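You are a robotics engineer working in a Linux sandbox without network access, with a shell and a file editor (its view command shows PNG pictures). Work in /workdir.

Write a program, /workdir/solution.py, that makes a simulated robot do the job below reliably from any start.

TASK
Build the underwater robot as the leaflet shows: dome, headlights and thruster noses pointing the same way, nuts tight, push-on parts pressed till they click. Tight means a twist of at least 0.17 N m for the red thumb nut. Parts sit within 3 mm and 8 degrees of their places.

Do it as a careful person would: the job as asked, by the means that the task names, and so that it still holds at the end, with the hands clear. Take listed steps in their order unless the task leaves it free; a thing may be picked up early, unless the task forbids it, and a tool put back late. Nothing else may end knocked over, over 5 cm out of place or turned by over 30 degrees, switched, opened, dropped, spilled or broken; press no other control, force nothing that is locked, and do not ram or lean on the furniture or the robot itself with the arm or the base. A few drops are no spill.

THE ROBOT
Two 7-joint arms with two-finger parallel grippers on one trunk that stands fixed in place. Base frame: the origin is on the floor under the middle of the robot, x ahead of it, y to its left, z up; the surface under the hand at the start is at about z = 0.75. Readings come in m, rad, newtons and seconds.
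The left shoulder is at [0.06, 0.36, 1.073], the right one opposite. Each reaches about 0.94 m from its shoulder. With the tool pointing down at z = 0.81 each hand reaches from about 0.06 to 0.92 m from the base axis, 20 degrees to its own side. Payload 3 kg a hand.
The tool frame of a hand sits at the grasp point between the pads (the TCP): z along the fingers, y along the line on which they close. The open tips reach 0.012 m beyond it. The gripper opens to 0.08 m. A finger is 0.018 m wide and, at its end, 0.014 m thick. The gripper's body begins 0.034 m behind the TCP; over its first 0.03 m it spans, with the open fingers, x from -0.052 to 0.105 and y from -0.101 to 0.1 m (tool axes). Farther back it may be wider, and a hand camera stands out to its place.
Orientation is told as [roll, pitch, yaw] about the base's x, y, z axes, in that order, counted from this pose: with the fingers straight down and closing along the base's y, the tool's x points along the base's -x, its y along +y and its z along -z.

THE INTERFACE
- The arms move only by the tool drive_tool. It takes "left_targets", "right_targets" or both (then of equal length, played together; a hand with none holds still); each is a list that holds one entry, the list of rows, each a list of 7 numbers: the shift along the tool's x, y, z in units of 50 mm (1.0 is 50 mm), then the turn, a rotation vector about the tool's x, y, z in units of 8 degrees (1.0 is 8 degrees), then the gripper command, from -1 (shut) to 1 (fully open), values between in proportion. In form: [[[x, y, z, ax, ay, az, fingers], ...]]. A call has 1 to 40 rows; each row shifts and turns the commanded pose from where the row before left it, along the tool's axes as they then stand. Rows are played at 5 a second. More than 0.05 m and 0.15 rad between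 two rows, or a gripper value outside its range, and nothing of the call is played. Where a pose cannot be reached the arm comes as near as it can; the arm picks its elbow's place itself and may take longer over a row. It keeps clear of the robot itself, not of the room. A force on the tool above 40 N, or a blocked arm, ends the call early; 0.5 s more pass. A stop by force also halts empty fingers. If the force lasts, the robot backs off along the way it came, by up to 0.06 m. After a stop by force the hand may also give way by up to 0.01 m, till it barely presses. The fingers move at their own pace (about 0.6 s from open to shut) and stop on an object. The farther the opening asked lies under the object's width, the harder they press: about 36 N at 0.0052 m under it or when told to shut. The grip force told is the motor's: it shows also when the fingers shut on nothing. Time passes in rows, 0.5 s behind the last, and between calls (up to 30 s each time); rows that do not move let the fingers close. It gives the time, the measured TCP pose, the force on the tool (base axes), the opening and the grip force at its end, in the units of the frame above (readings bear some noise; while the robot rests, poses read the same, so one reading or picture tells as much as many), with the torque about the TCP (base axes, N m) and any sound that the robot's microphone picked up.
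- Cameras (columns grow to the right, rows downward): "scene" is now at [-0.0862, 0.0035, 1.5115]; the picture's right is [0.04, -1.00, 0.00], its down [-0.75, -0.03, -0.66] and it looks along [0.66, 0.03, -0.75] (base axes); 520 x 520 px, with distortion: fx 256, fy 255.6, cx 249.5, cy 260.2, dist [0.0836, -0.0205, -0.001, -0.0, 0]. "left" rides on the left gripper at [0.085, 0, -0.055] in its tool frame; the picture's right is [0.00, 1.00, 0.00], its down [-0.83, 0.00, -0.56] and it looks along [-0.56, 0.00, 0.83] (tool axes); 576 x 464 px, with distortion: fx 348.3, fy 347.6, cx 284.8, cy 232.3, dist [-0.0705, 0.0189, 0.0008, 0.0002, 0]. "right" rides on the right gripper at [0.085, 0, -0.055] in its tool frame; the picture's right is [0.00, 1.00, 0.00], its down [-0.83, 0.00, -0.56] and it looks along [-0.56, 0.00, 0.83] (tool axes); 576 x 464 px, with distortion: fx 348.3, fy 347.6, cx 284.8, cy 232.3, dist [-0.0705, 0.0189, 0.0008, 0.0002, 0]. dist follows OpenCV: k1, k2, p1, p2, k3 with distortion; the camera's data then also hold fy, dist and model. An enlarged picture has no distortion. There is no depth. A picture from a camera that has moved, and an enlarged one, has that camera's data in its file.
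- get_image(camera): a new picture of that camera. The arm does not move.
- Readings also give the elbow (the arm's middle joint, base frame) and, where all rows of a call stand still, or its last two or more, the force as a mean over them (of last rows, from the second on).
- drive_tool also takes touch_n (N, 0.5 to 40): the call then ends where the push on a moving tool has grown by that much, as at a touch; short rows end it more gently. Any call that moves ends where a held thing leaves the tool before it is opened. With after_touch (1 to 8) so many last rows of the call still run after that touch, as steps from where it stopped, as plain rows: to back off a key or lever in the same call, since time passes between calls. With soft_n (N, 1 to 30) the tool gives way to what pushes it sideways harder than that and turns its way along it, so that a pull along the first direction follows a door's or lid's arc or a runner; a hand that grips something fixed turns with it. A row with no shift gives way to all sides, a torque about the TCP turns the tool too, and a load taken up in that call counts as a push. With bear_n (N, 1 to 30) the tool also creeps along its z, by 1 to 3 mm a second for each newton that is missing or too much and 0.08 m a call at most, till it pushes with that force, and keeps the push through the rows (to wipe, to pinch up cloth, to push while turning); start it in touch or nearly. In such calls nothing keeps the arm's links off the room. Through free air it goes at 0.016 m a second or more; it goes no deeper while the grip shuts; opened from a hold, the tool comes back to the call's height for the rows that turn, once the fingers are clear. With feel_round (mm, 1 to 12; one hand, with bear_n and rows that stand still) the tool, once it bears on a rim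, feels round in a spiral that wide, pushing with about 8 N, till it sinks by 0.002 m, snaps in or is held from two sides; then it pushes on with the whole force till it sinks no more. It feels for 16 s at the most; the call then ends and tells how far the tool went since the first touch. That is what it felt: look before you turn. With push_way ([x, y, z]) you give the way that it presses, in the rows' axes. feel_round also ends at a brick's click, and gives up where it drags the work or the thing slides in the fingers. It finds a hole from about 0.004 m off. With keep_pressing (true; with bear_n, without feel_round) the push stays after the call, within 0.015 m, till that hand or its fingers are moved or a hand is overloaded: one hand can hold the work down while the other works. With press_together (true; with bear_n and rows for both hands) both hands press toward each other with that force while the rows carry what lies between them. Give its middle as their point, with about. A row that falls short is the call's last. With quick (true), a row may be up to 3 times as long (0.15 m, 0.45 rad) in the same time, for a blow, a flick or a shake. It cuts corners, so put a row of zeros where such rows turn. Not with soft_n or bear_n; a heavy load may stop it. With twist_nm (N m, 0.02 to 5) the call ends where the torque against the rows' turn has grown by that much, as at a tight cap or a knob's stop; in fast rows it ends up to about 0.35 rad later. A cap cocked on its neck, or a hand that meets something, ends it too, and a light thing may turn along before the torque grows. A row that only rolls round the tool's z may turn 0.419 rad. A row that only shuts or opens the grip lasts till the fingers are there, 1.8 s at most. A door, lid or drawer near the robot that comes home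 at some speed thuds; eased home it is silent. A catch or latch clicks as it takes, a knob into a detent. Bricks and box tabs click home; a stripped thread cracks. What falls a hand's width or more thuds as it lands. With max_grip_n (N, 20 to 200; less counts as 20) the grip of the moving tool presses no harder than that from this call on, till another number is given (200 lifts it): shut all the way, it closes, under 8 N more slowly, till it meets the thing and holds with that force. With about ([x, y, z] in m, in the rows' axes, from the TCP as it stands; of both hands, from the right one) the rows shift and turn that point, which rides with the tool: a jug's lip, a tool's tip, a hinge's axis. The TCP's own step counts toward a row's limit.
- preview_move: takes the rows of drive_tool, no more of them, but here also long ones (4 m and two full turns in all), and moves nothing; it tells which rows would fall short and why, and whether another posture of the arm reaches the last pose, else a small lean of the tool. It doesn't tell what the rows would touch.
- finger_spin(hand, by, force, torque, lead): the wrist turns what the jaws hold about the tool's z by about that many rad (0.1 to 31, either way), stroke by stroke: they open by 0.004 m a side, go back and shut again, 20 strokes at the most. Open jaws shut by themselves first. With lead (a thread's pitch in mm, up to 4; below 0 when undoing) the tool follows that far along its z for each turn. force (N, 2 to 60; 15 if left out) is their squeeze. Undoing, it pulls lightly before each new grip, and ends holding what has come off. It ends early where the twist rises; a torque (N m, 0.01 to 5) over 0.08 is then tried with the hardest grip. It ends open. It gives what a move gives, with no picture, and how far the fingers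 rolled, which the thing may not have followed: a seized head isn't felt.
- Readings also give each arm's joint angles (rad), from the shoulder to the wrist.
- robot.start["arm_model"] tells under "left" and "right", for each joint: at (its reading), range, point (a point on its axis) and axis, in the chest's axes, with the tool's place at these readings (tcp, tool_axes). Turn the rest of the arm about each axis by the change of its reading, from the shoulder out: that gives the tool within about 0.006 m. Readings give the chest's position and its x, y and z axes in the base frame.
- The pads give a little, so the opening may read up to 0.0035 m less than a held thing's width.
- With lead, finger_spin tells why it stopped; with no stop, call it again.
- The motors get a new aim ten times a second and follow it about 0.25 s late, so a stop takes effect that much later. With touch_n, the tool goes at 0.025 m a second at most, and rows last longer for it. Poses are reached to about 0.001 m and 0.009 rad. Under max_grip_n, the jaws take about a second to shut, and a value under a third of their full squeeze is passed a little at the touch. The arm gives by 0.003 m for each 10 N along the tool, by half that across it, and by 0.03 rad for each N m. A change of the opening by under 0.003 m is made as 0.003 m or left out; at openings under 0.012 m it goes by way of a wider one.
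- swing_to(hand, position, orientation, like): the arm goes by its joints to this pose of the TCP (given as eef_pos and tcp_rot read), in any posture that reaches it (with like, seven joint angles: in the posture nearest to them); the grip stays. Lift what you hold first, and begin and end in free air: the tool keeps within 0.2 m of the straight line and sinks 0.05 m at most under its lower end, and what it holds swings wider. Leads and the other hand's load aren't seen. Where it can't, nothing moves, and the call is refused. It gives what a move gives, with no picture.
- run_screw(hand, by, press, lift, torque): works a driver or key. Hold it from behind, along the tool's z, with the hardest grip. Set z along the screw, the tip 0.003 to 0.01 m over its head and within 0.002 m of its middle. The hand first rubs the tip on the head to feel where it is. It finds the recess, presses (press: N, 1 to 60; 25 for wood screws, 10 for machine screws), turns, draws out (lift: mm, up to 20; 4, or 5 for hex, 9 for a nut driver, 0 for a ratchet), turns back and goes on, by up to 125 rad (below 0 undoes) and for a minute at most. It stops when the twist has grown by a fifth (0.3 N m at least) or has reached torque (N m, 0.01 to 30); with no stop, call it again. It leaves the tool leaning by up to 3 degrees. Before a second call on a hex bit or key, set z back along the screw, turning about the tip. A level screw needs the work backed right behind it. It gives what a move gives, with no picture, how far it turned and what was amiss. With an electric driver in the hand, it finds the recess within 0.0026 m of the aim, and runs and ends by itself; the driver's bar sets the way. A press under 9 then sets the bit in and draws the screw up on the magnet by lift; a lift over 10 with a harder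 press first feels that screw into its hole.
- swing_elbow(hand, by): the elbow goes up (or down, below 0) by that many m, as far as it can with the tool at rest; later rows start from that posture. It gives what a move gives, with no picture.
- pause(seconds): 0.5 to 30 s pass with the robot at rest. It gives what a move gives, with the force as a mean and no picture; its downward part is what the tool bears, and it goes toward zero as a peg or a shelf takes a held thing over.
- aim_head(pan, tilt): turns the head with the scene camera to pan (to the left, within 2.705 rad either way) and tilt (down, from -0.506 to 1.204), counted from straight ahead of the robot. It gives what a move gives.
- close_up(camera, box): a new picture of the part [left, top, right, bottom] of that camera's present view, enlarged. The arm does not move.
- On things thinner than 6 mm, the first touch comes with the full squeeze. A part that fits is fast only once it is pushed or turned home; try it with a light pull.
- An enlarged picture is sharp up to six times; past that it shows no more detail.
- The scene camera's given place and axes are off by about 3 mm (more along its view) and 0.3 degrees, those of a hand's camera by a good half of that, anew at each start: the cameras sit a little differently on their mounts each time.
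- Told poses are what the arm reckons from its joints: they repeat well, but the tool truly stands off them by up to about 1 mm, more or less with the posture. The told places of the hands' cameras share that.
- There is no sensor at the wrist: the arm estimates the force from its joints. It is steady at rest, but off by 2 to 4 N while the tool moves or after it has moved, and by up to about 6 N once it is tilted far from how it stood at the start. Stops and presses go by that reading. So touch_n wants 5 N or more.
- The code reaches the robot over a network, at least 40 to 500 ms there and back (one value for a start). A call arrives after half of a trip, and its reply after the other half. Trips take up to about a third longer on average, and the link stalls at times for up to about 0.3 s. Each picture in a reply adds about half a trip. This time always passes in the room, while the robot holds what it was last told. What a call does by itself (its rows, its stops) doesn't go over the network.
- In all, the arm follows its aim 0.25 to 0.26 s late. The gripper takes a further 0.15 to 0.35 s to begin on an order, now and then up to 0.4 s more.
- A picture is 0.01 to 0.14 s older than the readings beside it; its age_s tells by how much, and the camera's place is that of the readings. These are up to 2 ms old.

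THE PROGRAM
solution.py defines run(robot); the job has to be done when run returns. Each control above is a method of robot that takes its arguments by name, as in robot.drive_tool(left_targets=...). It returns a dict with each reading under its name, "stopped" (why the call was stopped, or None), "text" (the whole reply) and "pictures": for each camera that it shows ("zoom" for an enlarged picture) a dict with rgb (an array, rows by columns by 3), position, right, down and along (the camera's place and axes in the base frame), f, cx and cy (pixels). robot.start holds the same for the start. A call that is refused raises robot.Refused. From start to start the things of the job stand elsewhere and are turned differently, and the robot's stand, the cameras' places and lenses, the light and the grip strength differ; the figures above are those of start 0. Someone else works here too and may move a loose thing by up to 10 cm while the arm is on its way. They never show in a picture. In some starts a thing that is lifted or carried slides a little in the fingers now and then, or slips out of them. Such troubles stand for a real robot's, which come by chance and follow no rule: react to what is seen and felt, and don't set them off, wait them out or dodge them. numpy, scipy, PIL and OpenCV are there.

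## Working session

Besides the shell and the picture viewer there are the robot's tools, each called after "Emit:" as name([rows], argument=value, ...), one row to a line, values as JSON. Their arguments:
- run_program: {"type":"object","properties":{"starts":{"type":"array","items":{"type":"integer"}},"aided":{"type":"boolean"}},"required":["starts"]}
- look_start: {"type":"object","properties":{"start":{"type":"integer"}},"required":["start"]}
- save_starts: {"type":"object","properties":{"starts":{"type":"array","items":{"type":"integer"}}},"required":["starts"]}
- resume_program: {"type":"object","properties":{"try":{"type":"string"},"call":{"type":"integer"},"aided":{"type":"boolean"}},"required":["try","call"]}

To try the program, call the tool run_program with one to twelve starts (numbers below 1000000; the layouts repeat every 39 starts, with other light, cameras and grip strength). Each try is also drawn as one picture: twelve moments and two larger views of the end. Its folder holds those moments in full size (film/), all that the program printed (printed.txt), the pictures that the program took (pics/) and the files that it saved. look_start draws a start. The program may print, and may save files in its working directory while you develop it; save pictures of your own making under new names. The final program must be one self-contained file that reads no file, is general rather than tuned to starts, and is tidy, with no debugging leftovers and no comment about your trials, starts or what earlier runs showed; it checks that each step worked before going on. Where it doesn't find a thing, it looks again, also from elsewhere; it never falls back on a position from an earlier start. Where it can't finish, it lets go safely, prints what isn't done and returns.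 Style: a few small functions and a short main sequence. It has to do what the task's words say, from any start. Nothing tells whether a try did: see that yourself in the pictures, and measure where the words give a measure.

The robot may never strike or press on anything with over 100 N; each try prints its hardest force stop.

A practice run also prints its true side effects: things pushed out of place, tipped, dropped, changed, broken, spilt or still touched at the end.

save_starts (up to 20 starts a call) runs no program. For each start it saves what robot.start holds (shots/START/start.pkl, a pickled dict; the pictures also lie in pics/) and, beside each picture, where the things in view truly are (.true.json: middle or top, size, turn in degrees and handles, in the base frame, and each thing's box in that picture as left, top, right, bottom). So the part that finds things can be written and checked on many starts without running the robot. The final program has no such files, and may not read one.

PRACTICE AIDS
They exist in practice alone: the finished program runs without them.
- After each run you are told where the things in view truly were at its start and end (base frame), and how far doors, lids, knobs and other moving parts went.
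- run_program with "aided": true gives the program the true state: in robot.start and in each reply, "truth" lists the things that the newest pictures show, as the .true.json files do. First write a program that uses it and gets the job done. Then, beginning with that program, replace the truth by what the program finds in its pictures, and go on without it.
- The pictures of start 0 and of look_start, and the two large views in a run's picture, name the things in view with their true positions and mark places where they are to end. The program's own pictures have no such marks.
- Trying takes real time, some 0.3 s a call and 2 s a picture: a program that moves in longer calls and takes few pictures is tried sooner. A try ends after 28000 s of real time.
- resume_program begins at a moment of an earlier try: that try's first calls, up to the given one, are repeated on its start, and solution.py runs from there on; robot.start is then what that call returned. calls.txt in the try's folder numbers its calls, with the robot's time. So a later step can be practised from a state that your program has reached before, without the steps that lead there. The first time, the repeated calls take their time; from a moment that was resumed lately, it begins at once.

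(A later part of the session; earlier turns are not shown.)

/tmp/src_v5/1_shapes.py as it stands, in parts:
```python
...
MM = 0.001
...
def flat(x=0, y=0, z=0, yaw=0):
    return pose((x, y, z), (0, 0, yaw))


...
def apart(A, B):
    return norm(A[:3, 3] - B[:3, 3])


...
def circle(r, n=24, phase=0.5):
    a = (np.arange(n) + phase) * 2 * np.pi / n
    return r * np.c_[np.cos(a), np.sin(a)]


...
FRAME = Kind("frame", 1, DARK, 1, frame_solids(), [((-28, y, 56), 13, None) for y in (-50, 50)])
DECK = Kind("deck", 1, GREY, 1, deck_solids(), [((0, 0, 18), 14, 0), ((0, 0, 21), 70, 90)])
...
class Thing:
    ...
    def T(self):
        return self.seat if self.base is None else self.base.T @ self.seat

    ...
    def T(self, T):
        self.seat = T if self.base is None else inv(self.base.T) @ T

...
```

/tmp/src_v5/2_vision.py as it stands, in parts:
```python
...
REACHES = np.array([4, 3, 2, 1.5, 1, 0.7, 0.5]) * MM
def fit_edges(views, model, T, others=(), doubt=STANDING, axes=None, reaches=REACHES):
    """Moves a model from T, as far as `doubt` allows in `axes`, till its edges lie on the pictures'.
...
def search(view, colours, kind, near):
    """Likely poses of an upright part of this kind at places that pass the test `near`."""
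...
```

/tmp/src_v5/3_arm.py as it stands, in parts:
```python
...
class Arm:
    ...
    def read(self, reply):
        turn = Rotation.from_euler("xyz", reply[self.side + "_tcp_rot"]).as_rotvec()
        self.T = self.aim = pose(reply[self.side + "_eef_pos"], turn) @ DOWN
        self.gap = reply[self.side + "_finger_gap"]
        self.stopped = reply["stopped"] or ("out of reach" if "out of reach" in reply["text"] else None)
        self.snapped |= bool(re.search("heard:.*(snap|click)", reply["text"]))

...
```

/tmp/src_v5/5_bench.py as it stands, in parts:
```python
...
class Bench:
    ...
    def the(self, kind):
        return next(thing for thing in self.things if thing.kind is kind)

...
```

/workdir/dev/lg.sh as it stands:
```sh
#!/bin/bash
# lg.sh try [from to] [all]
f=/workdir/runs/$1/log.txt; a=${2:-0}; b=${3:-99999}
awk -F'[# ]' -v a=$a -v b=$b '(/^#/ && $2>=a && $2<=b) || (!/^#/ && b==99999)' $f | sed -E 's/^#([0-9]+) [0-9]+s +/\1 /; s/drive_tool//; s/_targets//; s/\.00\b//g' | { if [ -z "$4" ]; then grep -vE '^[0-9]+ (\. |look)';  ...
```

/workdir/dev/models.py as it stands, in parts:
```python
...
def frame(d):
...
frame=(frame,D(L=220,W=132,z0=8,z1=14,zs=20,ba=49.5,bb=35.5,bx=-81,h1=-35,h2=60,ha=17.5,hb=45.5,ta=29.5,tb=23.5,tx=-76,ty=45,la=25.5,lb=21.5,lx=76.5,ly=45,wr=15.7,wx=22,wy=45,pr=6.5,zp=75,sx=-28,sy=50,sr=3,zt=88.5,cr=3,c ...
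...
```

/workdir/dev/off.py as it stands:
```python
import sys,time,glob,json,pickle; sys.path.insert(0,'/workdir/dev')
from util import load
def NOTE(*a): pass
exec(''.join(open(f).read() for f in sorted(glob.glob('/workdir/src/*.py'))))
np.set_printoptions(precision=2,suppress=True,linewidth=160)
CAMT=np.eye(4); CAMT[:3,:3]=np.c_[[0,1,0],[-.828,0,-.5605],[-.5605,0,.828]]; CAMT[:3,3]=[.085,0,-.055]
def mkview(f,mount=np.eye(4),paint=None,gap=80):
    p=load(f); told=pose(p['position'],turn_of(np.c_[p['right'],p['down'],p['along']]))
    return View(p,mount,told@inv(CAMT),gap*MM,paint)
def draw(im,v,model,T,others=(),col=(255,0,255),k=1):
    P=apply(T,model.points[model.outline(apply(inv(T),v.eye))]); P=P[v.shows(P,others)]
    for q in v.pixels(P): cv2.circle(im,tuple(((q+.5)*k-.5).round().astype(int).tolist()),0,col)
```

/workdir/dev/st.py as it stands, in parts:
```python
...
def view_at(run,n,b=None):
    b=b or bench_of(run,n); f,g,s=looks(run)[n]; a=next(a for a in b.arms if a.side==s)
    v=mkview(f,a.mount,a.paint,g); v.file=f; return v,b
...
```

```bash
cd /workdir; cat > /tmp/a2.py <<'E'
import glob,re,numpy as np
rows=[]
for f in sorted(glob.glob('/workdir/runs/02[78]_*/log.txt')):
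    L=open(f).read().split('\n'); i=0
    while i<len(L):
        m=re.match(r'#(\d+) \S+\s+fit (deck|frame) moved \[(.*?)\] \[(.*?)\] share ([\d.]+)',L[i])
        m2=m and re.match(r'#(\d+) \S+\s+fit (deck|frame) moved \[(.*?)\] \[(.*?)\] share ([\d.]+)',L[i+1])
        if m and m2 and m[2]==m2[2] and float(m[4].split()[0])==0 and float(m2[4].split()[0])==0:
            b=max((m,m2),key=lambda m:float(m[5]))
            rows.append((float(b[5]),f.split('/')[-2],b[1],b[2],b[3],b[4].split()[2],b is m2 and float(m2[5])-float(m[5])))
            i+=1
        i+=1
rows.sort()
s=np.array([r[0] for r in rows]); print(len(s),np.percentile(s,[1,5,10,25,50]))
for r in rows[:45]: print(r)
print()
for r in rows:
    if np.linalg.norm(np.array(r[4].split(),float))>3.5: print(r)
E
python3 /tmp/a2.py; grep -h "pressed\|felt" runs/02[78]_*/log.txt | awk '{gsub(/\[|\]/,""); if ($3=="pressed") {x=$5;y=$6} else {x=$4;y=$5}; if (x*x+y*y>6) print}'
```

```text
825 [0.   0.69 0.8  0.85 0.9 ]
(0.0, '027_start50', '618', 'deck', '0.00 0.00 0.00', '-0.00', False)
(0.0, '027_start51', '749', 'deck', '0.00 0.00 0.00', '0.00', False)
(0.0, '027_start80', '278', 'frame', '0.00 0.00 0.00', '0.00', False)
(0.0, '028_start39', '634', 'deck', '0.00 0.00 0.00', '0.00', False)
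(0.0, '028_start56', '310', 'frame', '0.00 0.00 0.00', '-0.00', False)
(0.0, '028_start56', '390', 'frame', '0.00 0.00 0.00', '-0.00', False)
(0.0, '028_start56', '803', 'deck', '0.00 0.00 0.00', '-0.00', False)
(0.0, '028_start57', '622', 'deck', '-0.00 0.00 -0.00', '-0.00', False)
(0.0, '028_start83', '628', 'deck', '0.00 0.00 0.00', '-0.00', False)
(0.0, '028_start84', '297', 'frame', '-0.00 0.00 0.00', '-0.00', False)
(0.0, '028_start84', '695', 'deck', '-0.00 0.00 0.00', '-0.00', False)
(0.0, '028_start85', '627', 'deck', '-0.00 -0.00 0.00', '-0.00', False)
(0.34, '028_start81', '718', 'deck', '1.62 0.00 -0.04', '-0.72', False)
(0.36, '028_start84', '294', 'frame', '-0.58 -0.98 0.95', '1.07', 0.19999999999999998)
(0.37, '028_start81', '683', 'deck', '1.63 0.12 -0.03', '-0.90', False)
(0.39, '028_start81', '782', 'deck', '1.07 2.13 0.11', '-0.19', False)
(0.4, '028_start81', '648', 'deck', '1.43 0.54 -0.01', '-0.41', False)
(0.41, '028_start81', '613', 'deck', '1.19 1.63 0.07', '0.06', False)
(0.41, '028_start81', '817', 'deck', '1.33 1.61 0.07', '-0.22', False)
(0.41, '028_start84', '381', 'deck', '-0.09 -0.37 0.73', '1.64', False)
(0.46, '028_start84', '416', 'deck', '2.49 3.26 1.88', '2.77', 0.030000000000000027)
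(0.5, '028_start81', '856', 'deck', '2.25 0.54 -0.03', '-2.85', 0.09999999999999998)
(0.53, '028_start81', '853', 'deck', '1.50 1.36 0.05', '-1.28', False)
(0.54, '028_start81', '859', 'deck', '-0.34 0.97 0.08', '-0.91', False)
(0.56, '028_start81', '275', 'frame', '-0.04 0.04 0.05', '0.01', False)
(0.58, '028_start81', '272', 'frame', '0.43 -0.02 0.10', '0.24', 0.010000000000000009)
(0.59, '027_start54', '426', 'frame', '2.32 3.40 0.48', '-0.17', 0.029999999999999916)
(0.6, '028_start57', '628', 'deck', '0.01 0.38 -0.01', '0.19', False)
(0.61, '027_start50', '315', 'frame', '-0.16 -1.09 -1.40', '-0.37', False)
(0.61, '027_start50', '621', 'deck', '-0.27 0.08 -0.04', '-0.07', False)
(0.63, '027_start47', '617', 'deck', '0.15 -0.26 0.02', '0.12', False)
(0.64, '027_start80', '297', 'frame', '2.07 1.67 0.20', '0.04', False)
(0.64, '028_start39', '219', 'frame', '-1.78 0.82 -0.08', '-0.40', False)
(0.64, '028_start39', '346', 'frame', '2.01 -0.97 -0.16', '0.18', False)
(0.64, '028_start39', '349', 'frame', '-0.20 0.34 -0.05', '-0.00', False)
(0.64, '028_start52', '314', 'frame', '0.18 0.21 -0.22', '0.09', False)
(0.64, '028_start56', '463', 'frame', '-1.03 0.15 1.53', '-0.06', 0.020000000000000018)
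(0.64, '028_start85', '343', 'frame', '1.87 -1.28 -0.39', '0.02', False)
(0.66, '027_start50', '334', 'frame', '-0.86 0.03 0.30', '0.47', False)
(0.66, '028_start83', '625', 'deck', '0.05 0.31 -0.04', '0.07', 0.030000000000000027)
(0.69, '027_start47', '607', 'deck', '0.48 -0.44 0.07', '0.08', False)
(0.69, '027_start49', '649', 'deck', '-0.53 0.15 -0.07', '0.11', False)
(0.69, '027_start50', '663', 'deck', '1.06 -1.96 -0.15', '-1.27', 0.019999999999999907)
(0.69, '027_start54', '429', 'frame', '1.04 1.04 0.53', '-0.42', False)
(0.69, '027_start79', '695', 'deck', '-0.61 -0.09 -0.06', '0.11', False)

(0.46, '028_start84', '416', 'deck', '2.49 3.26 1.88', '2.77', 0.030000000000000027)
(0.59, '027_start54', '426', 'frame', '2.32 3.40 0.48', '-0.17', 0.029999999999999916)
(0.69, '027_start80', '666', 'deck', '4.39 0.11 -0.14', '-0.28', 0.009999999999999898)
(0.7, '027_start80', '669', 'deck', '4.56 -0.07 -0.17', '-0.27', 0.039999999999999925)
(0.73, '028_start57', '625', 'deck', '4.21 0.24 -0.20', '-0.17', 0.20999999999999996)
(0.8, '027_start51', '318', 'frame', '3.21 -5.54 0.41', '2.75', 0.46)
(0.8, '027_start54', '448', 'frame', '-2.51 -3.53 1.65', '0.13', 0.25)
(0.82, '028_start81', '571', 'deck', '4.67 -0.07 -0.20', '0.07', 0.019999999999999907)
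(0.84, '027_start54', '304', 'frame', '-3.50 -3.94 -0.36', '-0.02', 0.26)
(0.84, '028_start39', '326', 'frame', '-4.32 1.51 0.53', '-0.36', 0.2799999999999999)
(0.84, '028_start39', '368', 'frame', '3.30 -1.42 -0.52', '0.40', False)
(0.86, '028_start57', '317', 'frame', '-2.75 -2.35 -0.47', '-0.10', False)
(0.88, '027_start49', '360', 'frame', '2.00 2.65 1.22', '-0.24', False)
(0.88, '027_start49', '379', 'frame', '-1.76 -3.03 -0.77', '0.27', False)
(0.88, '028_start81', '294', 'frame', '-1.47 -3.04 -1.65', '0.19', 0.13)
(0.89, '027_start54', '735', 'deck', '-2.80 -3.03 -0.61', '0.07', False)
(0.89, '028_start39', '304', 'frame', '3.92 -0.58 0.46', '0.13', False)
(0.89, '028_start84', '359', 'frame', '-0.19 -4.23 -0.46', '0.23', 0.30000000000000004)
(0.9, '027_start51', '329', 'frame', '2.53 -2.73 -0.36', '0.18', False)
(0.9, '027_start54', '473', 'deck', '3.03 4.04 1.00', '-0.06', 0.44)
(0.9, '028_start56', '482', 'frame', '2.82 -2.04 -0.86', '0.17', False)
(0.91, '028_start81', '316', 'deck', '1.68 3.19 2.37', '0.08', 0.26)
(0.92, '027_start51', '351', 'deck', '-2.85 3.19 0.30', '-0.10', False)
(0.93, '028_start39', '390', 'deck', '-3.74 1.30 0.43', '0.02', False)
(0.93, '028_start56', '504', 'deck', '-2.90 2.32 1.59', '-0.08', False)
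(0.93, '028_start57', '339', 'deck', '2.67 2.69 0.94', '-0.26', False)
(0.94, '027_start49', '401', 'deck', '1.90 2.98 1.78', '-0.39', False)
(0.95, '028_start58', '322', 'deck', '2.02 -6.81 1.19', '-1.43', 0.35)
#570 1400s pressed 25 -1.99 2.47 -2.78 True
#313 762s felt -5.70 -3.56 2.06
#534 1592s pressed 20 1.54 2.85 9.03 False
#643 1840s pressed 25 0.12 -3.72 0.86 True
#245 520s pressed 30 3.60 1.50 2.16 False
#558 1407s pressed 25 -1.98 2.46 -2.41 True
#539 1283s pressed 25 -0.97 -3.41 0.91 True
#315 738s felt 1.89 1.71 6.58
#723 1932s pressed 25 -2.08 2.11 -3.31 True
#317 748s felt -6.37 -2.52 0.81
#460 1335s pressed 20 1.91 1.59 7.87 False
#598 1630s pressed 25 -10.37 2.51 3.87 False
#600 1634s pressed 30 -10.02 2.60 1.66 True
#867 2366s pressed 25 -6.11 0.25 15.05 False
#869 2369s pressed 30 -4.32 1.19 12.24 False
#521 1260s pressed 25 -1.86 1.94 1.80 True
```

```bash
cd /workdir; W=170 dev/lg.sh 027_start80 655 690; echo; W=170 dev/lg.sh 028_start81 562 582; echo;  W=170 dev/lg.sh 028_start57 612 640
```

```text
657 fit deck moved [-0.22 0.12 0.21] [-0 0 0.05] share 0.91
657 fit deck moved [-0.22 0.13 0.20] [-0 0 0.04] share 0.91
657 fit float moved [-0.50 -0.12 -0.48] [-0.02 0.22 0.24] share 0.98
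657 verify float [-0.50 -0.12 -0.48] [-0.02 0.22 0.24] 0.98
657 > install float[80 -44]
657 > take float@[693.33 403.34 750]-1.98 left cost 0.0 tilt 0 w 46 to [598.01 -39.38 830.83] lean 0
660 seen float [692.97 402.35 750] moved [-0.37 -0.99 -0] -0.42 score 0.92 0.81
663 > insert float@[692.97 402.35 750]-2.40 deck@[642.50 40.35 826.83]-90.35
666 fit deck moved [0.11 0.15 0.01] [0 -0 0.11] share 0.68
666 fit deck moved [4.39 0.11 -0.14] [-0 0 -0.28] share 0.69
666 fit float moved [-0.02 -0.04 -0.02] [0 -0 0.12] share 0.37
666 fit float moved [1.49 0.09 -4.79] [-0 -0.58 -0.30] share 0.98
669 fit deck moved [-0.18 -0.03 -0.02] [0 0 0.01] share 0.66
669 fit deck moved [4.56 -0.07 -0.17] [-0 0 -0.27] share 0.70
669 fit float moved [0 -0.15 0.01] [-0 -0 -0.08] share 0.98
669 fit float moved [0.23 -0.16 -0.06] [0 -0.18 -0.07] share 0.97
672 insert float off [0.54 -0.13 0.58]
674 pressed 20 [-0.11 -0.78 -1.01] True
679 fit deck moved [-0.17 0.03 0.11] [0 -0 0.09] share 0.76
679 fit deck moved [-0.16 0.03 0.09] [0 -0 0.05] share 0.76
679 fit float moved [0.76 0.08 -0.77] [0.06 -0.25 0.05] share 0.99
679 verify float [0.76 0.08 -0.77] [0.06 -0.25 0.05] 0.99
679 > install float[-80 44]
679 > take float@[621.09 460.27 750]88.55 left cost 3.1 tilt 0 w 46 to [686.99 120.08 830.83] lean 0
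682 seen float [620.26 459.96 750] moved [-0.83 -0.31 -0] 0.66 score 0.94 0.85
685 > insert float@[620.26 459.96 750]89.21 deck@[642.50 40.35 826.83]-90.35
688 fit deck moved [1.22 0.08 -0.18] [0 -0 0.08] share 0.94
688 fit deck moved [1.22 0.08 -0.18] [0 -0 0.07] share 0.94
688 fit float moved [0.01 0.81 0.01] [-0 0 0.33] share 0.37
688 fit float moved [-3.39 1.06 0.71] [0.03 9.35 -0.18] share 0.60

562 > install float[80 -44]
562 > take float@[708.16 271.35 750]9.65 left cost 0.1 tilt 0 w 46 to [608.35 -61.08 829.93] lean 0
565 seen float [707.90 270.80 750] moved [-0.26 -0.55 -0] 0.17 score 0.86 0.71
568 > insert float@[707.90 270.80 750]9.82 deck@[652.27 18.97 825.93]-89.94
571 fit deck moved [-0.32 -0.04 -0.04] [-0 0 0.14] share 0.80
571 fit deck moved [4.67 -0.07 -0.20] [0 0 0.07] share 0.82
571 fit float moved [-0.23 0.19 -0.14] [0 0 0.18] share 0.73
571 fit float moved [0.07 0.17 -1.40] [0 -0.43 0.11] share 0.98
574 fit deck moved [-0.24 -0.08 -0.03] [-0 0 0.17] share 0.73
574 fit deck moved [-0 0 0] [0 0 -0] share 0
574 fit float moved [0.21 0 0.10] [0 0 0.05] share 0.85
574 fit float moved [0.35 0.01 0.05] [0 -0.01 0.05] share 0.98
577 insert float off [0.36 0.01 0.73]
579 pressed 20 [0.28 -0.92 -0.27] True
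582 > install float[-80 44]
582 > take float@[779.36 372.68 750]29 left cost 3.2 tilt 0 w 46 to [696.19 99.01 829.93] lean 0

613 > install float[80 -44]
613 > take float@[659.67 322.77 750]-15.53 left cost 0.0 tilt 0 w 46 to [599.41 -40.75 829.77] lean 0
616 seen float [659.41 325.35 750] moved [-0.26 2.58 -0] 1.44 score 0.85 0.66
619 > insert float@[659.41 325.35 750]-14.09 deck@[645.79 37.90 825.77]-91.71
622 fit deck moved [-0 0 -0] [0 -0 -0] share 0
622 fit deck moved [-0 0 -0] [0 -0 -0] share 0
622 fit float moved [0.02 0.86 -0] [0 0 -0.41] share 0.25
622 fit float moved [-0.67 1.11 -2.42] [0 -0.77 -0.56] share 0.41
625 fit deck moved [-0.08 0.26 -0.02] [-0 0 0.08] share 0.52
625 fit deck moved [4.21 0.24 -0.20] [0 0 -0.17] share 0.73
625 fit float moved [-0.10 0.04 0] [-0 0 -0.04] share 0.37
625 fit float moved [-0.40 0.13 -4.63] [-0 0.66 0.34] share 0.98
628 fit deck moved [0.01 0.38 -0.01] [-0 0 0.19] share 0.60
628 fit deck moved [0.22 3.06 -0.03] [-0 0 0.98] share 0.52
628 fit float moved [0.11 0.01 -0.01] [-0 -0 0.17] share 0.97
628 fit float moved [0.39 -0.01 -0.17] [-0 -0.04 0.12] share 0.98
631 insert float off [0.85 0.64 0.87]
633 pressed 20 [0.47 -0.78 -0.14] True
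636 > install float[-80 44]
636 > take float@[621.07 419.29 750]64.95 left cost 3.2 tilt 0 w 46 to [692.16 116.55 829.77] lean 0
639 seen float [621.45 420.38 750] moved [0.38 1.09 -0] 0.72 score 0.84 0.63
```

```bash
cd /workdir; W=170 dev/lg.sh 028_start56 296 470 | grep -v "mount\|overview"; echo; W=170 dev/lg.sh 028_start84 280 430 | grep -v "mount\|overview"
```

```text
301 seen pressure hull [806.88 -166.63 750] moved [0.65 -0.29 -0] -0.09 score 0.91 0.93
301 > install pressure hull[12.05 0]
301 > take pressure hull@[806.88 -166.63 750]-95.22 right cost 5.0 tilt 26 w 47 to [619.58 46.07 762.55] lean 0
304 seen pressure hull [806.67 -166.53 750] moved [-0.20 0.10 -0] -0.07 score 0.85 0.91
307 > insert pressure hull@[806.67 -166.53 750]-95.28 frame@[619.47 58.11 748.55]-89.47
310 fit frame moved [0 0 0] [0 0 -0] share 0
310 fit frame moved [0 0 0] [0 0 -0] share 0
310 fit pressure hull moved [-0.06 -0.59 -0] [-0.13 0.09 -0.32] share 0.67
310 fit pressure hull moved [0.01 -0.33 -0.54] [-0.16 -0.95 -0.70] share 0.67
313 insert pressure hull off [0.40 -0.13 7.27]
315 felt [1.89 1.71 6.58]
315 TROUBLE the pressure hull does not go into its seat
316 > put_down pressure hull@[622.27 47.28 784.43]-90.14 right cost 6.9 tilt 25 w 46 to [775.03 -121.29 750] lean 0
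319 fit pressure hull moved [0.01 0.40 0.09] [0.08 -0.05 0.20] share 0.74
319 fit pressure hull moved [-3.89 -0.08 -0.02] [0.02 0.21 0.11] share 0.74
325 seen pressure hull [775.13 -120.89 750] moved [0.09 0.40 -0] 0.61 score 0.85 0.91
339 seen float [627.43 298.57 750] moved [2.80 2.47 -0] -0.78 score 0.97 1
339 > install pressure hull[12.05 0]
339 > take pressure hull@[775.89 -121.62 750]-89.26 right cost 4.5 tilt 14 w 47 to [619.58 46.07 762.55] lean 0
344 seen pressure hull [774.77 -120.74 750] moved [-1.13 0.88 -0] -0.16 score 0.89 0.95
347 > insert pressure hull@[774.77 -120.74 750]-89.42 frame@[619.47 58.11 748.55]-89.47
350 fit frame moved [-1.19 1.58 1.04] [0 0 0.44] share 0.85
350 fit frame moved [-2.57 2.93 0.69] [-0 0 -2.08] share 0.62
350 fit pressure hull moved [0.01 0.09 0.23] [0.02 -0 0.08] share 0.89
350 fit pressure hull moved [-0.04 0.12 0.50] [0.02 0.24 0.06] share 0.90
353 insert pressure hull off [-0.43 0.48 5.92]
355 felt [0.83 0.17 7.35]
355 TROUBLE the pressure hull does not go into its seat
356 > put_down pressure hull@[620.50 46.54 784.60]-90.56 right cost 6.2 tilt 14 w 46 to [775.13 -76.29 750] lean 0
359 fit pressure hull moved [0.20 -0.40 -0.14] [0.08 -0 0.30] share 0.80
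359 fit pressure hull moved [-0.25 -0.13 0.32] [-0.02 0.66 -0.06] share 0.89
365 seen pressure hull [775.89 -75.68 750] moved [0.76 0.61 -0] -0.02 score 0.91 0.95
379 > install pressure hull[12.05 0]
379 > take pressure hull@[776.95 -76.59 750]-90.63 right cost 5.5 tilt 21 w 47 to [619.58 46.07 762.55] lean 0
384 seen pressure hull [776.03 -74.91 750] moved [-0.93 1.68 0] 0.02 score 0.87 0.88
387 > insert pressure hull@[776.03 -74.91 750]-90.61 frame@[619.47 58.11 748.55]-89.47
390 fit frame moved [0 0 0] [0 0 -0] share 0
390 fit frame moved [0 0 0] [0 0 -0] share 0
390 fit pressure hull moved [-0.05 -0.33 0.47] [-0.19 -0 -0.50] share 0.75
390 fit pressure hull moved [-0.30 -0.42 3.22] [-0.19 2.06 -0.47] share 0.79
393 insert pressure hull off [-0.43 0.21 6.67]
395 felt [0.21 0.62 6.90]
395 TROUBLE the pressure hull does not go into its seat
396 > put_down pressure hull@[619.39 47.42 785.25]-90.39 right cost 2.4 tilt 21 w 46 to [760.09 58.71 750] lean 0
399 fit pressure hull moved [0.04 -0.09 0.02] [-0.02 -0 -0.05] share 0.68
399 fit pressure hull moved [-0.70 -0.06 1.95] [0.03 1.56 0.14] share 0.62
405 seen pressure hull [760.16 58.48 750] moved [0.07 -0.23 -0] 1.01 score 0.86 0.92
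419 > install pressure hull[12.05 0]
419 > take pressure hull@[761.88 57.29 750]-89.19 left cost 6.1 tilt 21 w 47 to [619.58 46.07 762.55] lean 0
422 seen pressure hull [759.37 56.97 750] moved [-2.51 -0.32 -0] -0.25 score 0.94 0.92
425 > insert pressure hull@[759.37 56.97 750]-89.44 frame@[619.47 58.11 748.55]-89.47
426 TROUBLE the left arm was stopped on its way: stopped in row 6 (left hand): the held thing left the tool; the commanded pose is now the measured one
442 spot [775 75 774] 0.75
442 > look_round
452 spot [770 75 774] 0.80
452 identified pressure hull [772.15 78.83 747.24] lean 0.39 match 0.86 edges 0.88
452 > install pressure hull[12.05 0]
452 > take pressure hull@[772.15 78.83 750]-93.99 right cost 11.3 tilt 35 w 47 to [619.58 46.07 762.55] lean 0
457 seen pressure hull [772.52 81.14 750] moved [0.36 2.31 0] -0.03 score 0.87 0.92
460 > insert pressure hull@[772.52 81.14 750]-94.02 frame@[619.47 58.11 748.55]-89.47
463 fit frame moved [-0.99 0.18 1.55] [-0 -0 -0.06] share 0.62
463 fit frame moved [-1.03 0.15 1.53] [-0 -0 -0.06] share 0.64
463 fit pressure hull moved [-0.20 -0.80 0.42] [-0.26 0 -0.37] share 0.95
463 fit pressure hull moved [0.03 -0.97 0.97] [-0.32 0.13 -0.45] share 0.97
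466 insert pressure hull off [-0.78 -0.07 0.22]
469 > install pressure hull[12.05 0]

285 seen pressure hull [831.41 -292.08 750] moved [0.23 -0.01 0] -0.38 score 0.87 0.94
285 > install pressure hull[12.05 0]
285 > take pressure hull@[831.41 -292.08 750]-145.05 right cost 4.4 tilt 21 w 47 to [620.68 45.90 764.41] lean 0
288 seen pressure hull [831.90 -291.19 750] moved [0.48 0.89 0] -0.13 score 0.87 0.76
291 > insert pressure hull@[831.90 -291.19 750]-145.18 frame@[620.72 57.95 750.41]-90.20
294 fit frame moved [0.30 -0.74 0.09] [0 -0 -0.33] share 0.16
294 fit frame moved [-0.58 -0.98 0.95] [-0 0 1.07] share 0.36
294 fit pressure hull moved [-0.19 0.12 0.49] [0.06 0 0.17] share 0.66
294 fit pressure hull moved [1.63 0.38 2.16] [0.14 0.89 0.36] share 0.81
297 fit frame moved [-0 0 0] [0 0 -0] share 0
297 fit frame moved [-0 0 0] [0 0 -0] share 0
297 fit pressure hull moved [0 0.18 0.02] [-0 -0 -0.01] share 0.80
297 fit pressure hull moved [-1.55 0.09 2.54] [0.07 1.23 0.18] share 0.63
300 insert pressure hull off [-1.15 -0.75 6.22]
302 felt [-1.12 -0.06 8.32]
302 TROUBLE the pressure hull does not go into its seat
303 > put_down pressure hull@[619.21 45.50 787.34]-89.57 right cost 1.0 tilt 20 w 47 to [773.71 -314.91 750] lean 0
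306 fit pressure hull moved [0 0.90 -0.01] [0.47 0 1.29] share 0.48
306 fit pressure hull moved [-1.80 -0.03 -1.36] [-0.17 0.96 -0.48] share 0.84
312 seen pressure hull [775.46 -314.62 750] moved [1.75 0.28 0] 0.10 score 0.85 0.76
326 seen pressure hull [771.08 -313.05 750] moved [-4.38 1.57 -0] 0.14 score 0.88 0.93
326 seen propeller guard [715.99 328.03 750] moved [0.75 -3.22 -0] 0.03 score 0.78 0.96
326 > install pressure hull[12.05 0]
326 > take pressure hull@[771.37 -313.25 750]-179.68 right cost 3.9 tilt 7 w 47 to [620.68 45.90 764.41] lean 0
331 seen pressure hull [774.28 -314.31 750] moved [2.91 -1.05 0] 0.22 score 0.93 0.94
334 > insert pressure hull@[774.28 -314.31 750]-179.45 frame@[620.72 57.95 750.41]-90.20
337 fit frame moved [-0.56 0.15 -0.62] [0 0 0.03] share 0.80
337 fit frame moved [-0.53 0.14 -0.62] [0 0 0.02] share 0.82
337 fit pressure hull moved [0.32 0.77 -0.07] [-0.01 0 -0.10] share 0.63
337 fit pressure hull moved [1.65 0.92 0.32] [-0.03 0.21 -0.21] share 0.84
340 fit frame moved [-0.03 0.33 0.21] [0 0 -0.01] share 0.86
340 fit frame moved [-0.02 0.33 0.21] [0 0 -0.02] share 0.85
340 fit pressure hull moved [0.06 0.49 0.11] [-0.01 0 -0.06] share 0.83
340 fit pressure hull moved [0.19 0.49 0.26] [-0.01 0.02 -0.07] share 0.84
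343 insert pressure hull off [0.06 0.42 0.61]
346 > install pressure hull[12.05 0]
348 fit frame moved [0.06 -0.04 -0.01] [-0 0 0.07] share 0.88
348 fit frame moved [0.07 -0.04 -0] [-0 0 0.07] share 0.88
348 fit pressure hull moved [0.04 0.46 0.72] [0.18 -0.09 -0.20] share 0.95
348 verify pressure hull [0.04 0.46 0.72] [0.18 -0.09 -0.20] 0.95
348 > install deck[0 0]
348 > take deck@[843.03 385.46 750]-83.81 left cost 0.5 tilt 0 w 70 to [621.16 58.43 826] lean 0
353 seen deck [838.75 385.28 750] moved [-4.28 -0.18 -0] 0.03 score 0.97 0.95
356 > insert deck@[838.75 385.28 750]-83.78 frame@[621.16 58.43 750]-90.12
359 fit frame moved [0.67 -0.59 -0.02] [0 -0 -1.94] share 0.59
359 fit frame moved [-0.19 -4.23 -0.46] [-0 0 0.23] share 0.89
359 fit deck moved [-0.67 -0.07 0.13] [0 -0 -0.06] share 0.94
359 fit deck moved [-0.67 -0.14 0.24] [-0.07 -0 -0.07] share 0.95
362 fit frame moved [0.26 -0.26 -0.28] [-0 -0 0.01] share 0.90
362 fit frame moved [0.26 -0.27 -0.29] [-0 -0 0.01] share 0.89
362 fit deck moved [-0.01 -0.10 0.16] [0 -0 -0.02] share 0.94
362 fit deck moved [0.01 -0.18 0.31] [-0.08 0 -0.01] share 0.93
365 insert deck off [0.01 0.50 1.04]
368 > install deck[0 0]
370 fit deck moved [0.44 0.09 0.66] [-0 -0 0.21] share 0.83
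370 fit deck moved [0.44 0.09 0.66] [-0 -0 0.21] share 0.83
370 fit deck moved [-0.03 -0.01 0.03] [-0.13 -0.05 -0.02] share 0.83
370 verify deck [-0.03 -0.01 0.03] [-0.13 -0.05 -0.02] 0.83
370 > install thumb nut[-28 50]
370 > take thumb nut@[621.15 -156.64 750]0 right cost 0.7 tilt 0 w 24 to [666.59 86.22 829.91] lean 0
375 seen thumb nut [620.17 -156.04 750] moved [-0.99 0.60 0] -0 score 0.89 0.94
378 > insert thumb nut@[620.17 -156.04 750]0 deck@[616.76 57.93 825.91]-89.67
381 fit deck moved [-0.09 -0.37 0.73] [-0 0 1.64] share 0.41
381 fit deck moved [2.65 1.84 1.61] [-0 0 3.02] share 0.41
381 TROUBLE the frame is not where it was
382 > put_down thumb nut@[666.95 86.26 864.20]-14.38 right cost 0.0 tilt 0 w 24 to [625 -300 750] lean 0
385 fit thumb nut moved [0.87 0.01 0.13] [-0 0 0.01] share 0.99
385 fit thumb nut moved [1.09 0.82 -0.05] [1.17 -0.31 0.01] share 1
391 seen thumb nut [625.65 -299.51 750] moved [0.65 0.49 0] 0 score 0.91 0.95
405 > install thumb nut[-28 50]
405 > take thumb nut@[623.76 -298.66 750]-44.38 right cost 0.9 tilt 0 w 24 to [666.59 86.22 829.91] lean 0
410 seen thumb nut [626.06 -299.78 750] moved [2.31 -1.12 0] 0 score 0.90 0.95
413 > insert thumb nut@[626.06 -299.78 750]-44.38 deck@[616.76 57.93 825.91]-89.67
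416 fit deck moved [-0.80 0.25 0.42] [0 0 0.03] share 0.43
416 fit deck moved [2.49 3.26 1.88] [-0 0 2.77] share 0.46
416 fit thumb nut moved [0.79 -0.52 -0.03] [-0 -0 -0.01] share 0.98
416 fit thumb nut moved [1.06 -0.51 -0.21] [0.86 -0.49 -0] share 0.97
419 fit deck moved [-1.19 0.70 -0.05] [-0 0 -1.48] share 0.54
419 fit deck moved [-2.45 1.63 -0.74] [0 -0 -2.98] share 0.94
419 fit thumb nut moved [0.11 -0.29 -0.10] [-0 -0 -0.04] share 0.99
419 fit thumb nut moved [0.16 -0.43 -0.15] [0.82 -0.47 -0] share 0.98
422 fit deck moved [0.07 0.19 0.04] [0 -0 -0.02] share 0.92
422 fit deck moved [0.07 0.19 0.04] [0 -0 -0.02] share 0.92
422 fit thumb nut moved [0.16 -0.17 -0.01] [-0 -0 -0] share 0.99
422 fit thumb nut moved [-0.66 -1.95 1.35] [-2.12 1.21 0] share 0.99
425 insert thumb nut off [0.40 0.31 5.56]
429 > install thumb nut[-28 50]
429 > tighten thumb nut@[671.67 86.01 831.09]0.09
```

```bash
cd /workdir; cat > /tmp/a3.py <<'E'
import glob,re,numpy as np
for f in sorted(glob.glob('/workdir/runs/02[3-8]_*/log.txt')):
    L=[l for l in open(f).read().split('\n') if re.search(r's (insert|pressed|felt|TROUBLE) ',l)]
    cur=[]
    def flush():
        if len(cur)>2 or any('felt' in c for c in cur): print(f.split('/')[-2],' | '.join(re.sub(r'^#\d+ \S+ ','',c) for c in cur)[:230])
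    for l in L:
        if 's insert ' in l: flush(); cur=[l]
        elif cur and 'TROUBLE' not in l: cur.append(l)
    flush()
E
python3 /tmp/a3.py | sed 's/insert //; s/pressed //g; s/ off//'
```

```text
027_start47 thruster [-0.62 -0.67 6.31] | 20 [-0.07 0.67 6.11] False | 25 [-0.14 1.32 0.39] True
027_start49 beacon [0.99 -0.65 9.11] | 20 [1.48 0.96 9.15] False | 25 [-1.99 2.47 -2.78] True
027_start49 float [-0.44 -0.04 0.99] | 20 [0.93 0.04 1.00] False | 25 [0.67 -0.02 -0.31] True
027_start50 propeller [-0.08 0.14 6.47] | 20 [0.46 0.38 6.77] False | 25 [-1.11 -0.81 0.87] True
027_start51 pressure hull [-0.25 -0.24 4.69] | felt [-5.70 -3.56 2.06]
027_start51 propeller [0.73 0.05 10.28] | 20 [1.54 2.85 9.03] False | 25 [-0.87 -2.13 8.12] False | 30 [-0.60 -1.32 5.32] False
027_start51 propeller [0.30 0.12 6.84] | 20 [0.51 0.87 2.44] False | 25 [0.78 1.07 2.44] False | 30 [1.20 1.53 1.54] False
027_start51 propeller [0.41 -0.09 6.76] | 20 [0.99 1.36 3.26] False | 25 [0.12 -3.72 0.86] True
027_start51 float [-1.01 0.23 2.39] | 20 [1.02 -0.14 2.39] False | 25 [1.02 -0.15 1.09] True
027_start51 float [-0.63 -0.53 2.24] | 20 [0.73 -0.52 2.14] False | 25 [0.43 -0.16 1.04] True
027_start54 thruster [0.12 0.35 2.38] | 20 [0.71 0.37 1.96] False | 25 [1.84 0.79 2.87] False | 30 [3.60 1.50 2.16] False
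027_start54 thruster [0.25 0.63 7.78] | 20 [0.73 -0.25 7.78] False | 25 [-0.51 1.97 13.72] False | 30 [1.05 2.03 7.43] False
027_start54 float [-0.55 -0.64 0.66] | 20 [0.55 -0.51 0.86] False | 25 [0.31 -0.51 -0.64] True
027_start80 propeller guard [-0.19 -0.14 1.51] | 20 [0.51 -0.51 1.41] False | 25 [0.21 -0.10 0.11] True
027_start80 float [-0.95 0.15 0.95] | 20 [0.98 -0.22 1.05] False | 25 [0.96 -0.23 -0.24] True
028_start39 beacon [0.64 -0.23 9.79] | 20 [1.57 0.84 9.70] False | 25 [-1.98 2.46 -2.41] True
028_start39 float [-0.50 -0.72 0.75] | 20 [0.72 -0.56 0.85] False | 25 [0.45 -0.53 -0.55] True
028_start52 propeller [-0.49 -0.16 7.96] | 20 [1.07 0.51 4.45] False | 25 [-0.07 -1.16 1.85] True
028_start52 propeller [0.46 -0.00 3.39] | 20 [0.35 0.17 3.09] False | 25 [-1.14 -1.19 1.48] True
028_start52 propeller guard [0.27 0.64 1.81] | 20 [0.16 0.53 1.71] False | 25 [-0.26 0.83 0.51] True
028_start52 propeller guard [-0.04 0.20 2.91] | 20 [-0.18 -0.22 2.61] False | 25 [-0.97 -3.41 0.91] True
028_start52 float [0.19 -0.29 1.11] | 20 [0.54 -0.06 1.31] False | 25 [0.52 -0.27 -0.09] True
028_start52 float [-0.09 0.40 0.81] | 20 [0.60 0.00 0.91] False | 25 [0.24 -0.46 -0.39] True
028_start52 float [-0.37 0.19 0.91] | 20 [0.54 -0.05 1.01] False | 25 [0.77 0.18 -0.28] True
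028_start55 propeller [0.16 0.24 7.08] | 20 [0.55 0.81 3.08] False | 25 [-0.32 -0.11 0.88] True
028_start56 pressure hull [0.40 -0.13 7.27] | felt [1.89 1.71 6.58]
028_start56 pressure hull [-0.43 0.48 5.92] | felt [0.83 0.17 7.35]
028_start56 pressure hull [-0.43 0.21 6.67] | felt [0.21 0.62 6.90]
028_start56 beacon [0.12 0.90 9.76] | 20 [1.37 0.77 9.38] False | 25 [-2.08 2.11 -3.31] True
028_start56 propeller guard [0.10 -0.88 0.79] | 20 [0.84 -0.72 0.79] False | 25 [0.96 -0.83 -1.40] True
028_start56 propeller guard [0.26 -0.13 1.20] | 20 [0.47 -0.45 1.10] False | 25 [0.25 -0.63 -1.00] True
028_start56 float [-0.59 -0.53 0.96] | 20 [0.73 -0.59 0.86] False | 25 [0.53 -0.49 -0.24] True
028_start56 float [-0.27 -0.39 1.24] | 20 [0.62 -0.40 1.23] False | 25 [0.74 -0.20 0.03] True
028_start56 float [-0.23 0.18 1.22] | 20 [0.69 -0.08 1.31] False | 25 [0.93 0.05 0.01] True
028_start57 propeller [0.09 0.00 2.24] | 20 [0.05 0.06 2.14] False | 25 [0.01 0.10 0.64] True
028_start57 float [0.18 -0.11 10.41] | 20 [-0.12 0.47 7.33] False | 25 [-1.22 1.53 -0.44] True
028_start58 deck [0.25 0.35 13.12] | felt [-6.37 -2.52 0.81]
028_start58 propeller [0.19 0.21 2.18] | 20 [0.46 0.26 2.08] False | 25 [0.26 0.16 0.68] True
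028_start58 float [-0.75 -0.25 0.99] | 20 [0.71 0.35 1.09] False | 25 [0.34 0.15 -0.21] True
028_start81 propeller [-0.04 0.11 8.67] | 20 [1.91 1.59 7.87] False | 25 [-1.09 -1.18 1.04] True
028_start81 float [0.04 -0.30 12.88] | 20 [-1.00 -0.26 5.07] False | 25 [-10.37 2.51 3.87] False | 30 [-10.02 2.60 1.66] True
028_start81 float [-0.22 0.65 12.64] | 20 [-0.80 0.39 12.54] False | 25 [-6.11 0.25 15.05] False | 30 [-4.32 1.19 12.24] False
028_start83 propeller [0.02 0.67 8.54] | 20 [0.07 0.89 7.84] False | 25 [0.04 -0.27 2.04] True
028_start83 propeller [-0.32 -0.55 7.69] | 20 [0.73 -0.07 3.99] False | 25 [-1.86 1.94 1.80] True
028_start84 pressure hull [-1.15 -0.75 6.22] | felt [-1.12 -0.06 8.32]
028_start84 float [-0.62 -0.57 10.41] | 20 [0.26 -0.79 1.40] False | 25 [0.20 -1.22 -0.10] True
028_start84 float [0.64 -0.36 1.14] | 20 [0.60 -0.28 1.14] False | 25 [0.63 -0.05 -0.16] True
028_start85 ballast weight [0.35 0.04 7.31] | felt [-1.11 -0.14 7.31]
028_start85 propeller [0.27 0.48 7.26] | 20 [0.84 0.63 3.46] False | 25 [-0.03 -0.96 1.26] True
028_start85 float [0.05 -0.77 1.06] | 20 [0.60 -0.14 1.16] False | 25 [0.57 -0.31 0.06] True
```

```bash
cd /workdir; cat > /tmp/a4.py <<'E'
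exec(open('/workdir/dev/st.py').read())
rng=np.random.default_rng(int(sys.argv[1]))
doubt=np.array([3 * MM, 3 * MM, 1 * MM, 1e-6, 1e-6, 0.03])
def old(v,base,T0,others):
    return max([fit_edges([v], base.model, T0, others, doubt, reaches=np.r_[wide, REACHES]) for wide in ([], [9 * MM, 6 * MM])],key=lambda f:f[1].mean())
def new(v,base,T0,others,wide=[6*MM]):
    best=fit_edges([v], base.model, T0, others, doubt)
    for shift in np.vstack([circle(5*MM,6),circle(11*MM,10)]):
        if best[1].mean()>0.8: break
        best=max(best,fit_edges([v], base.model, flat(*shift)@T0, others, doubt,reaches=np.r_[wide,REACHES]),key=lambda f:f[1].mean())
    return best
res=[]
for run in sys.argv[2:]:
    txt=open(f'/workdir/runs/{run}/log.txt').read()
    for n in sorted({int(x) for x in re.findall(r'#(\d+) \S+ verify',txt)}):
        v,b=view_at(run,n); frame=b.the(FRAME); base=b.the(DECK) if b.the(DECK).base is frame else frame
        others=b.others(base); R,e=old(v,base,base.T,others); frame.T=R@inv(base.T)@frame.T; F=frame.T.copy()
        for d in (3,6,10,14):
            a=rng.uniform(0,6.28); frame.T=flat(d*MM*np.cos(a),d*MM*np.sin(a),rng.normal()*MM)@F@flat(yaw=rng.normal()*0.003*d)
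            row=[d,e.mean(),len(e)]
            for f in (old,new,lambda *a:new(*a,wide=[])):
                t=time.time(); T,ee=f(v,base,base.T,others); row+=[apart(T,R)/MM,ee.mean(),time.time()-t]
            res.append(row)
res=np.array(res); print('ref share',np.percentile(res[:,1],[0,10,50]),'n',np.percentile(res[:,2],[0,10,50]))
for d in (3,6,10,14):
    r=res[res[:,0]==d]
    for k,name in enumerate(('old','new','narrow')):
        err,sh,t=r[:,3+3*k:6+3*k].T; print(d,name,len(r),'ok',(err<1.5).mean().round(2),'bad shares',np.sort(sh[err>=1.5])[::-1][:6],'t',t.mean().round(2))
E
(python3 /tmp/a4.py 1 028_start81 028_start84 028_start56 > /tmp/o1 2>&1 & python3 /tmp/a4.py 2 028_start57 028_start39 028_start58 > /tmp/o2 2>&1; wait); cat /tmp/o1 /tmp/o2
```

```text
ref share [0.8  0.82 0.89] n [272.  290.4 545.5]
3 old 18 ok 0.94 bad shares [0.74] t 0.27
3 new 18 ok 1.0 bad shares [] t 0.18
3 narrow 18 ok 1.0 bad shares [] t 0.34
6 old 18 ok 0.94 bad shares [0.53] t 0.27
6 new 18 ok 1.0 bad shares [] t 0.53
6 narrow 18 ok 1.0 bad shares [] t 0.57
10 old 18 ok 0.44 bad shares [0.58 0.57 0.53 0.52 0.51 0.45] t 0.26
10 new 18 ok 1.0 bad shares [] t 0.89
10 narrow 18 ok 0.94 bad shares [0.59] t 1.23
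14 old 18 ok 0.0 bad shares [0.52 0.49 0.49 0.45 0.42 0.42] t 0.25
14 new 18 ok 0.89 bad shares [0.61 0.56] t 1.76
14 narrow 18 ok 0.56 bad shares [0.65 0.64 0.57 0.56 0.56 0.41] t 1.77
ref share [0.7  0.77 0.88] n [246.  254.2 529.5]
3 old 18 ok 1.0 bad shares [] t 0.27
3 new 18 ok 1.0 bad shares [] t 0.53
3 narrow 18 ok 1.0 bad shares [] t 0.54
6 old 18 ok 0.78 bad shares [0.69 0.59 0.56 0.54] t 0.28
6 new 18 ok 1.0 bad shares [] t 0.75
6 narrow 18 ok 0.94 bad shares [0.52] t 0.87
10 old 18 ok 0.39 bad shares [0.67 0.61 0.5  0.49 0.43 0.41] t 0.27
10 new 18 ok 1.0 bad shares [] t 1.32
10 narrow 18 ok 1.0 bad shares [] t 1.52
14 old 18 ok 0.0 bad shares [0.5  0.49 0.46 0.44 0.44 0.43] t 0.27
14 new 18 ok 0.89 bad shares [0.65 0.59] t 1.69
14 narrow 18 ok 0.83 bad shares [0.63 0.61 0.5 ] t 1.64
```

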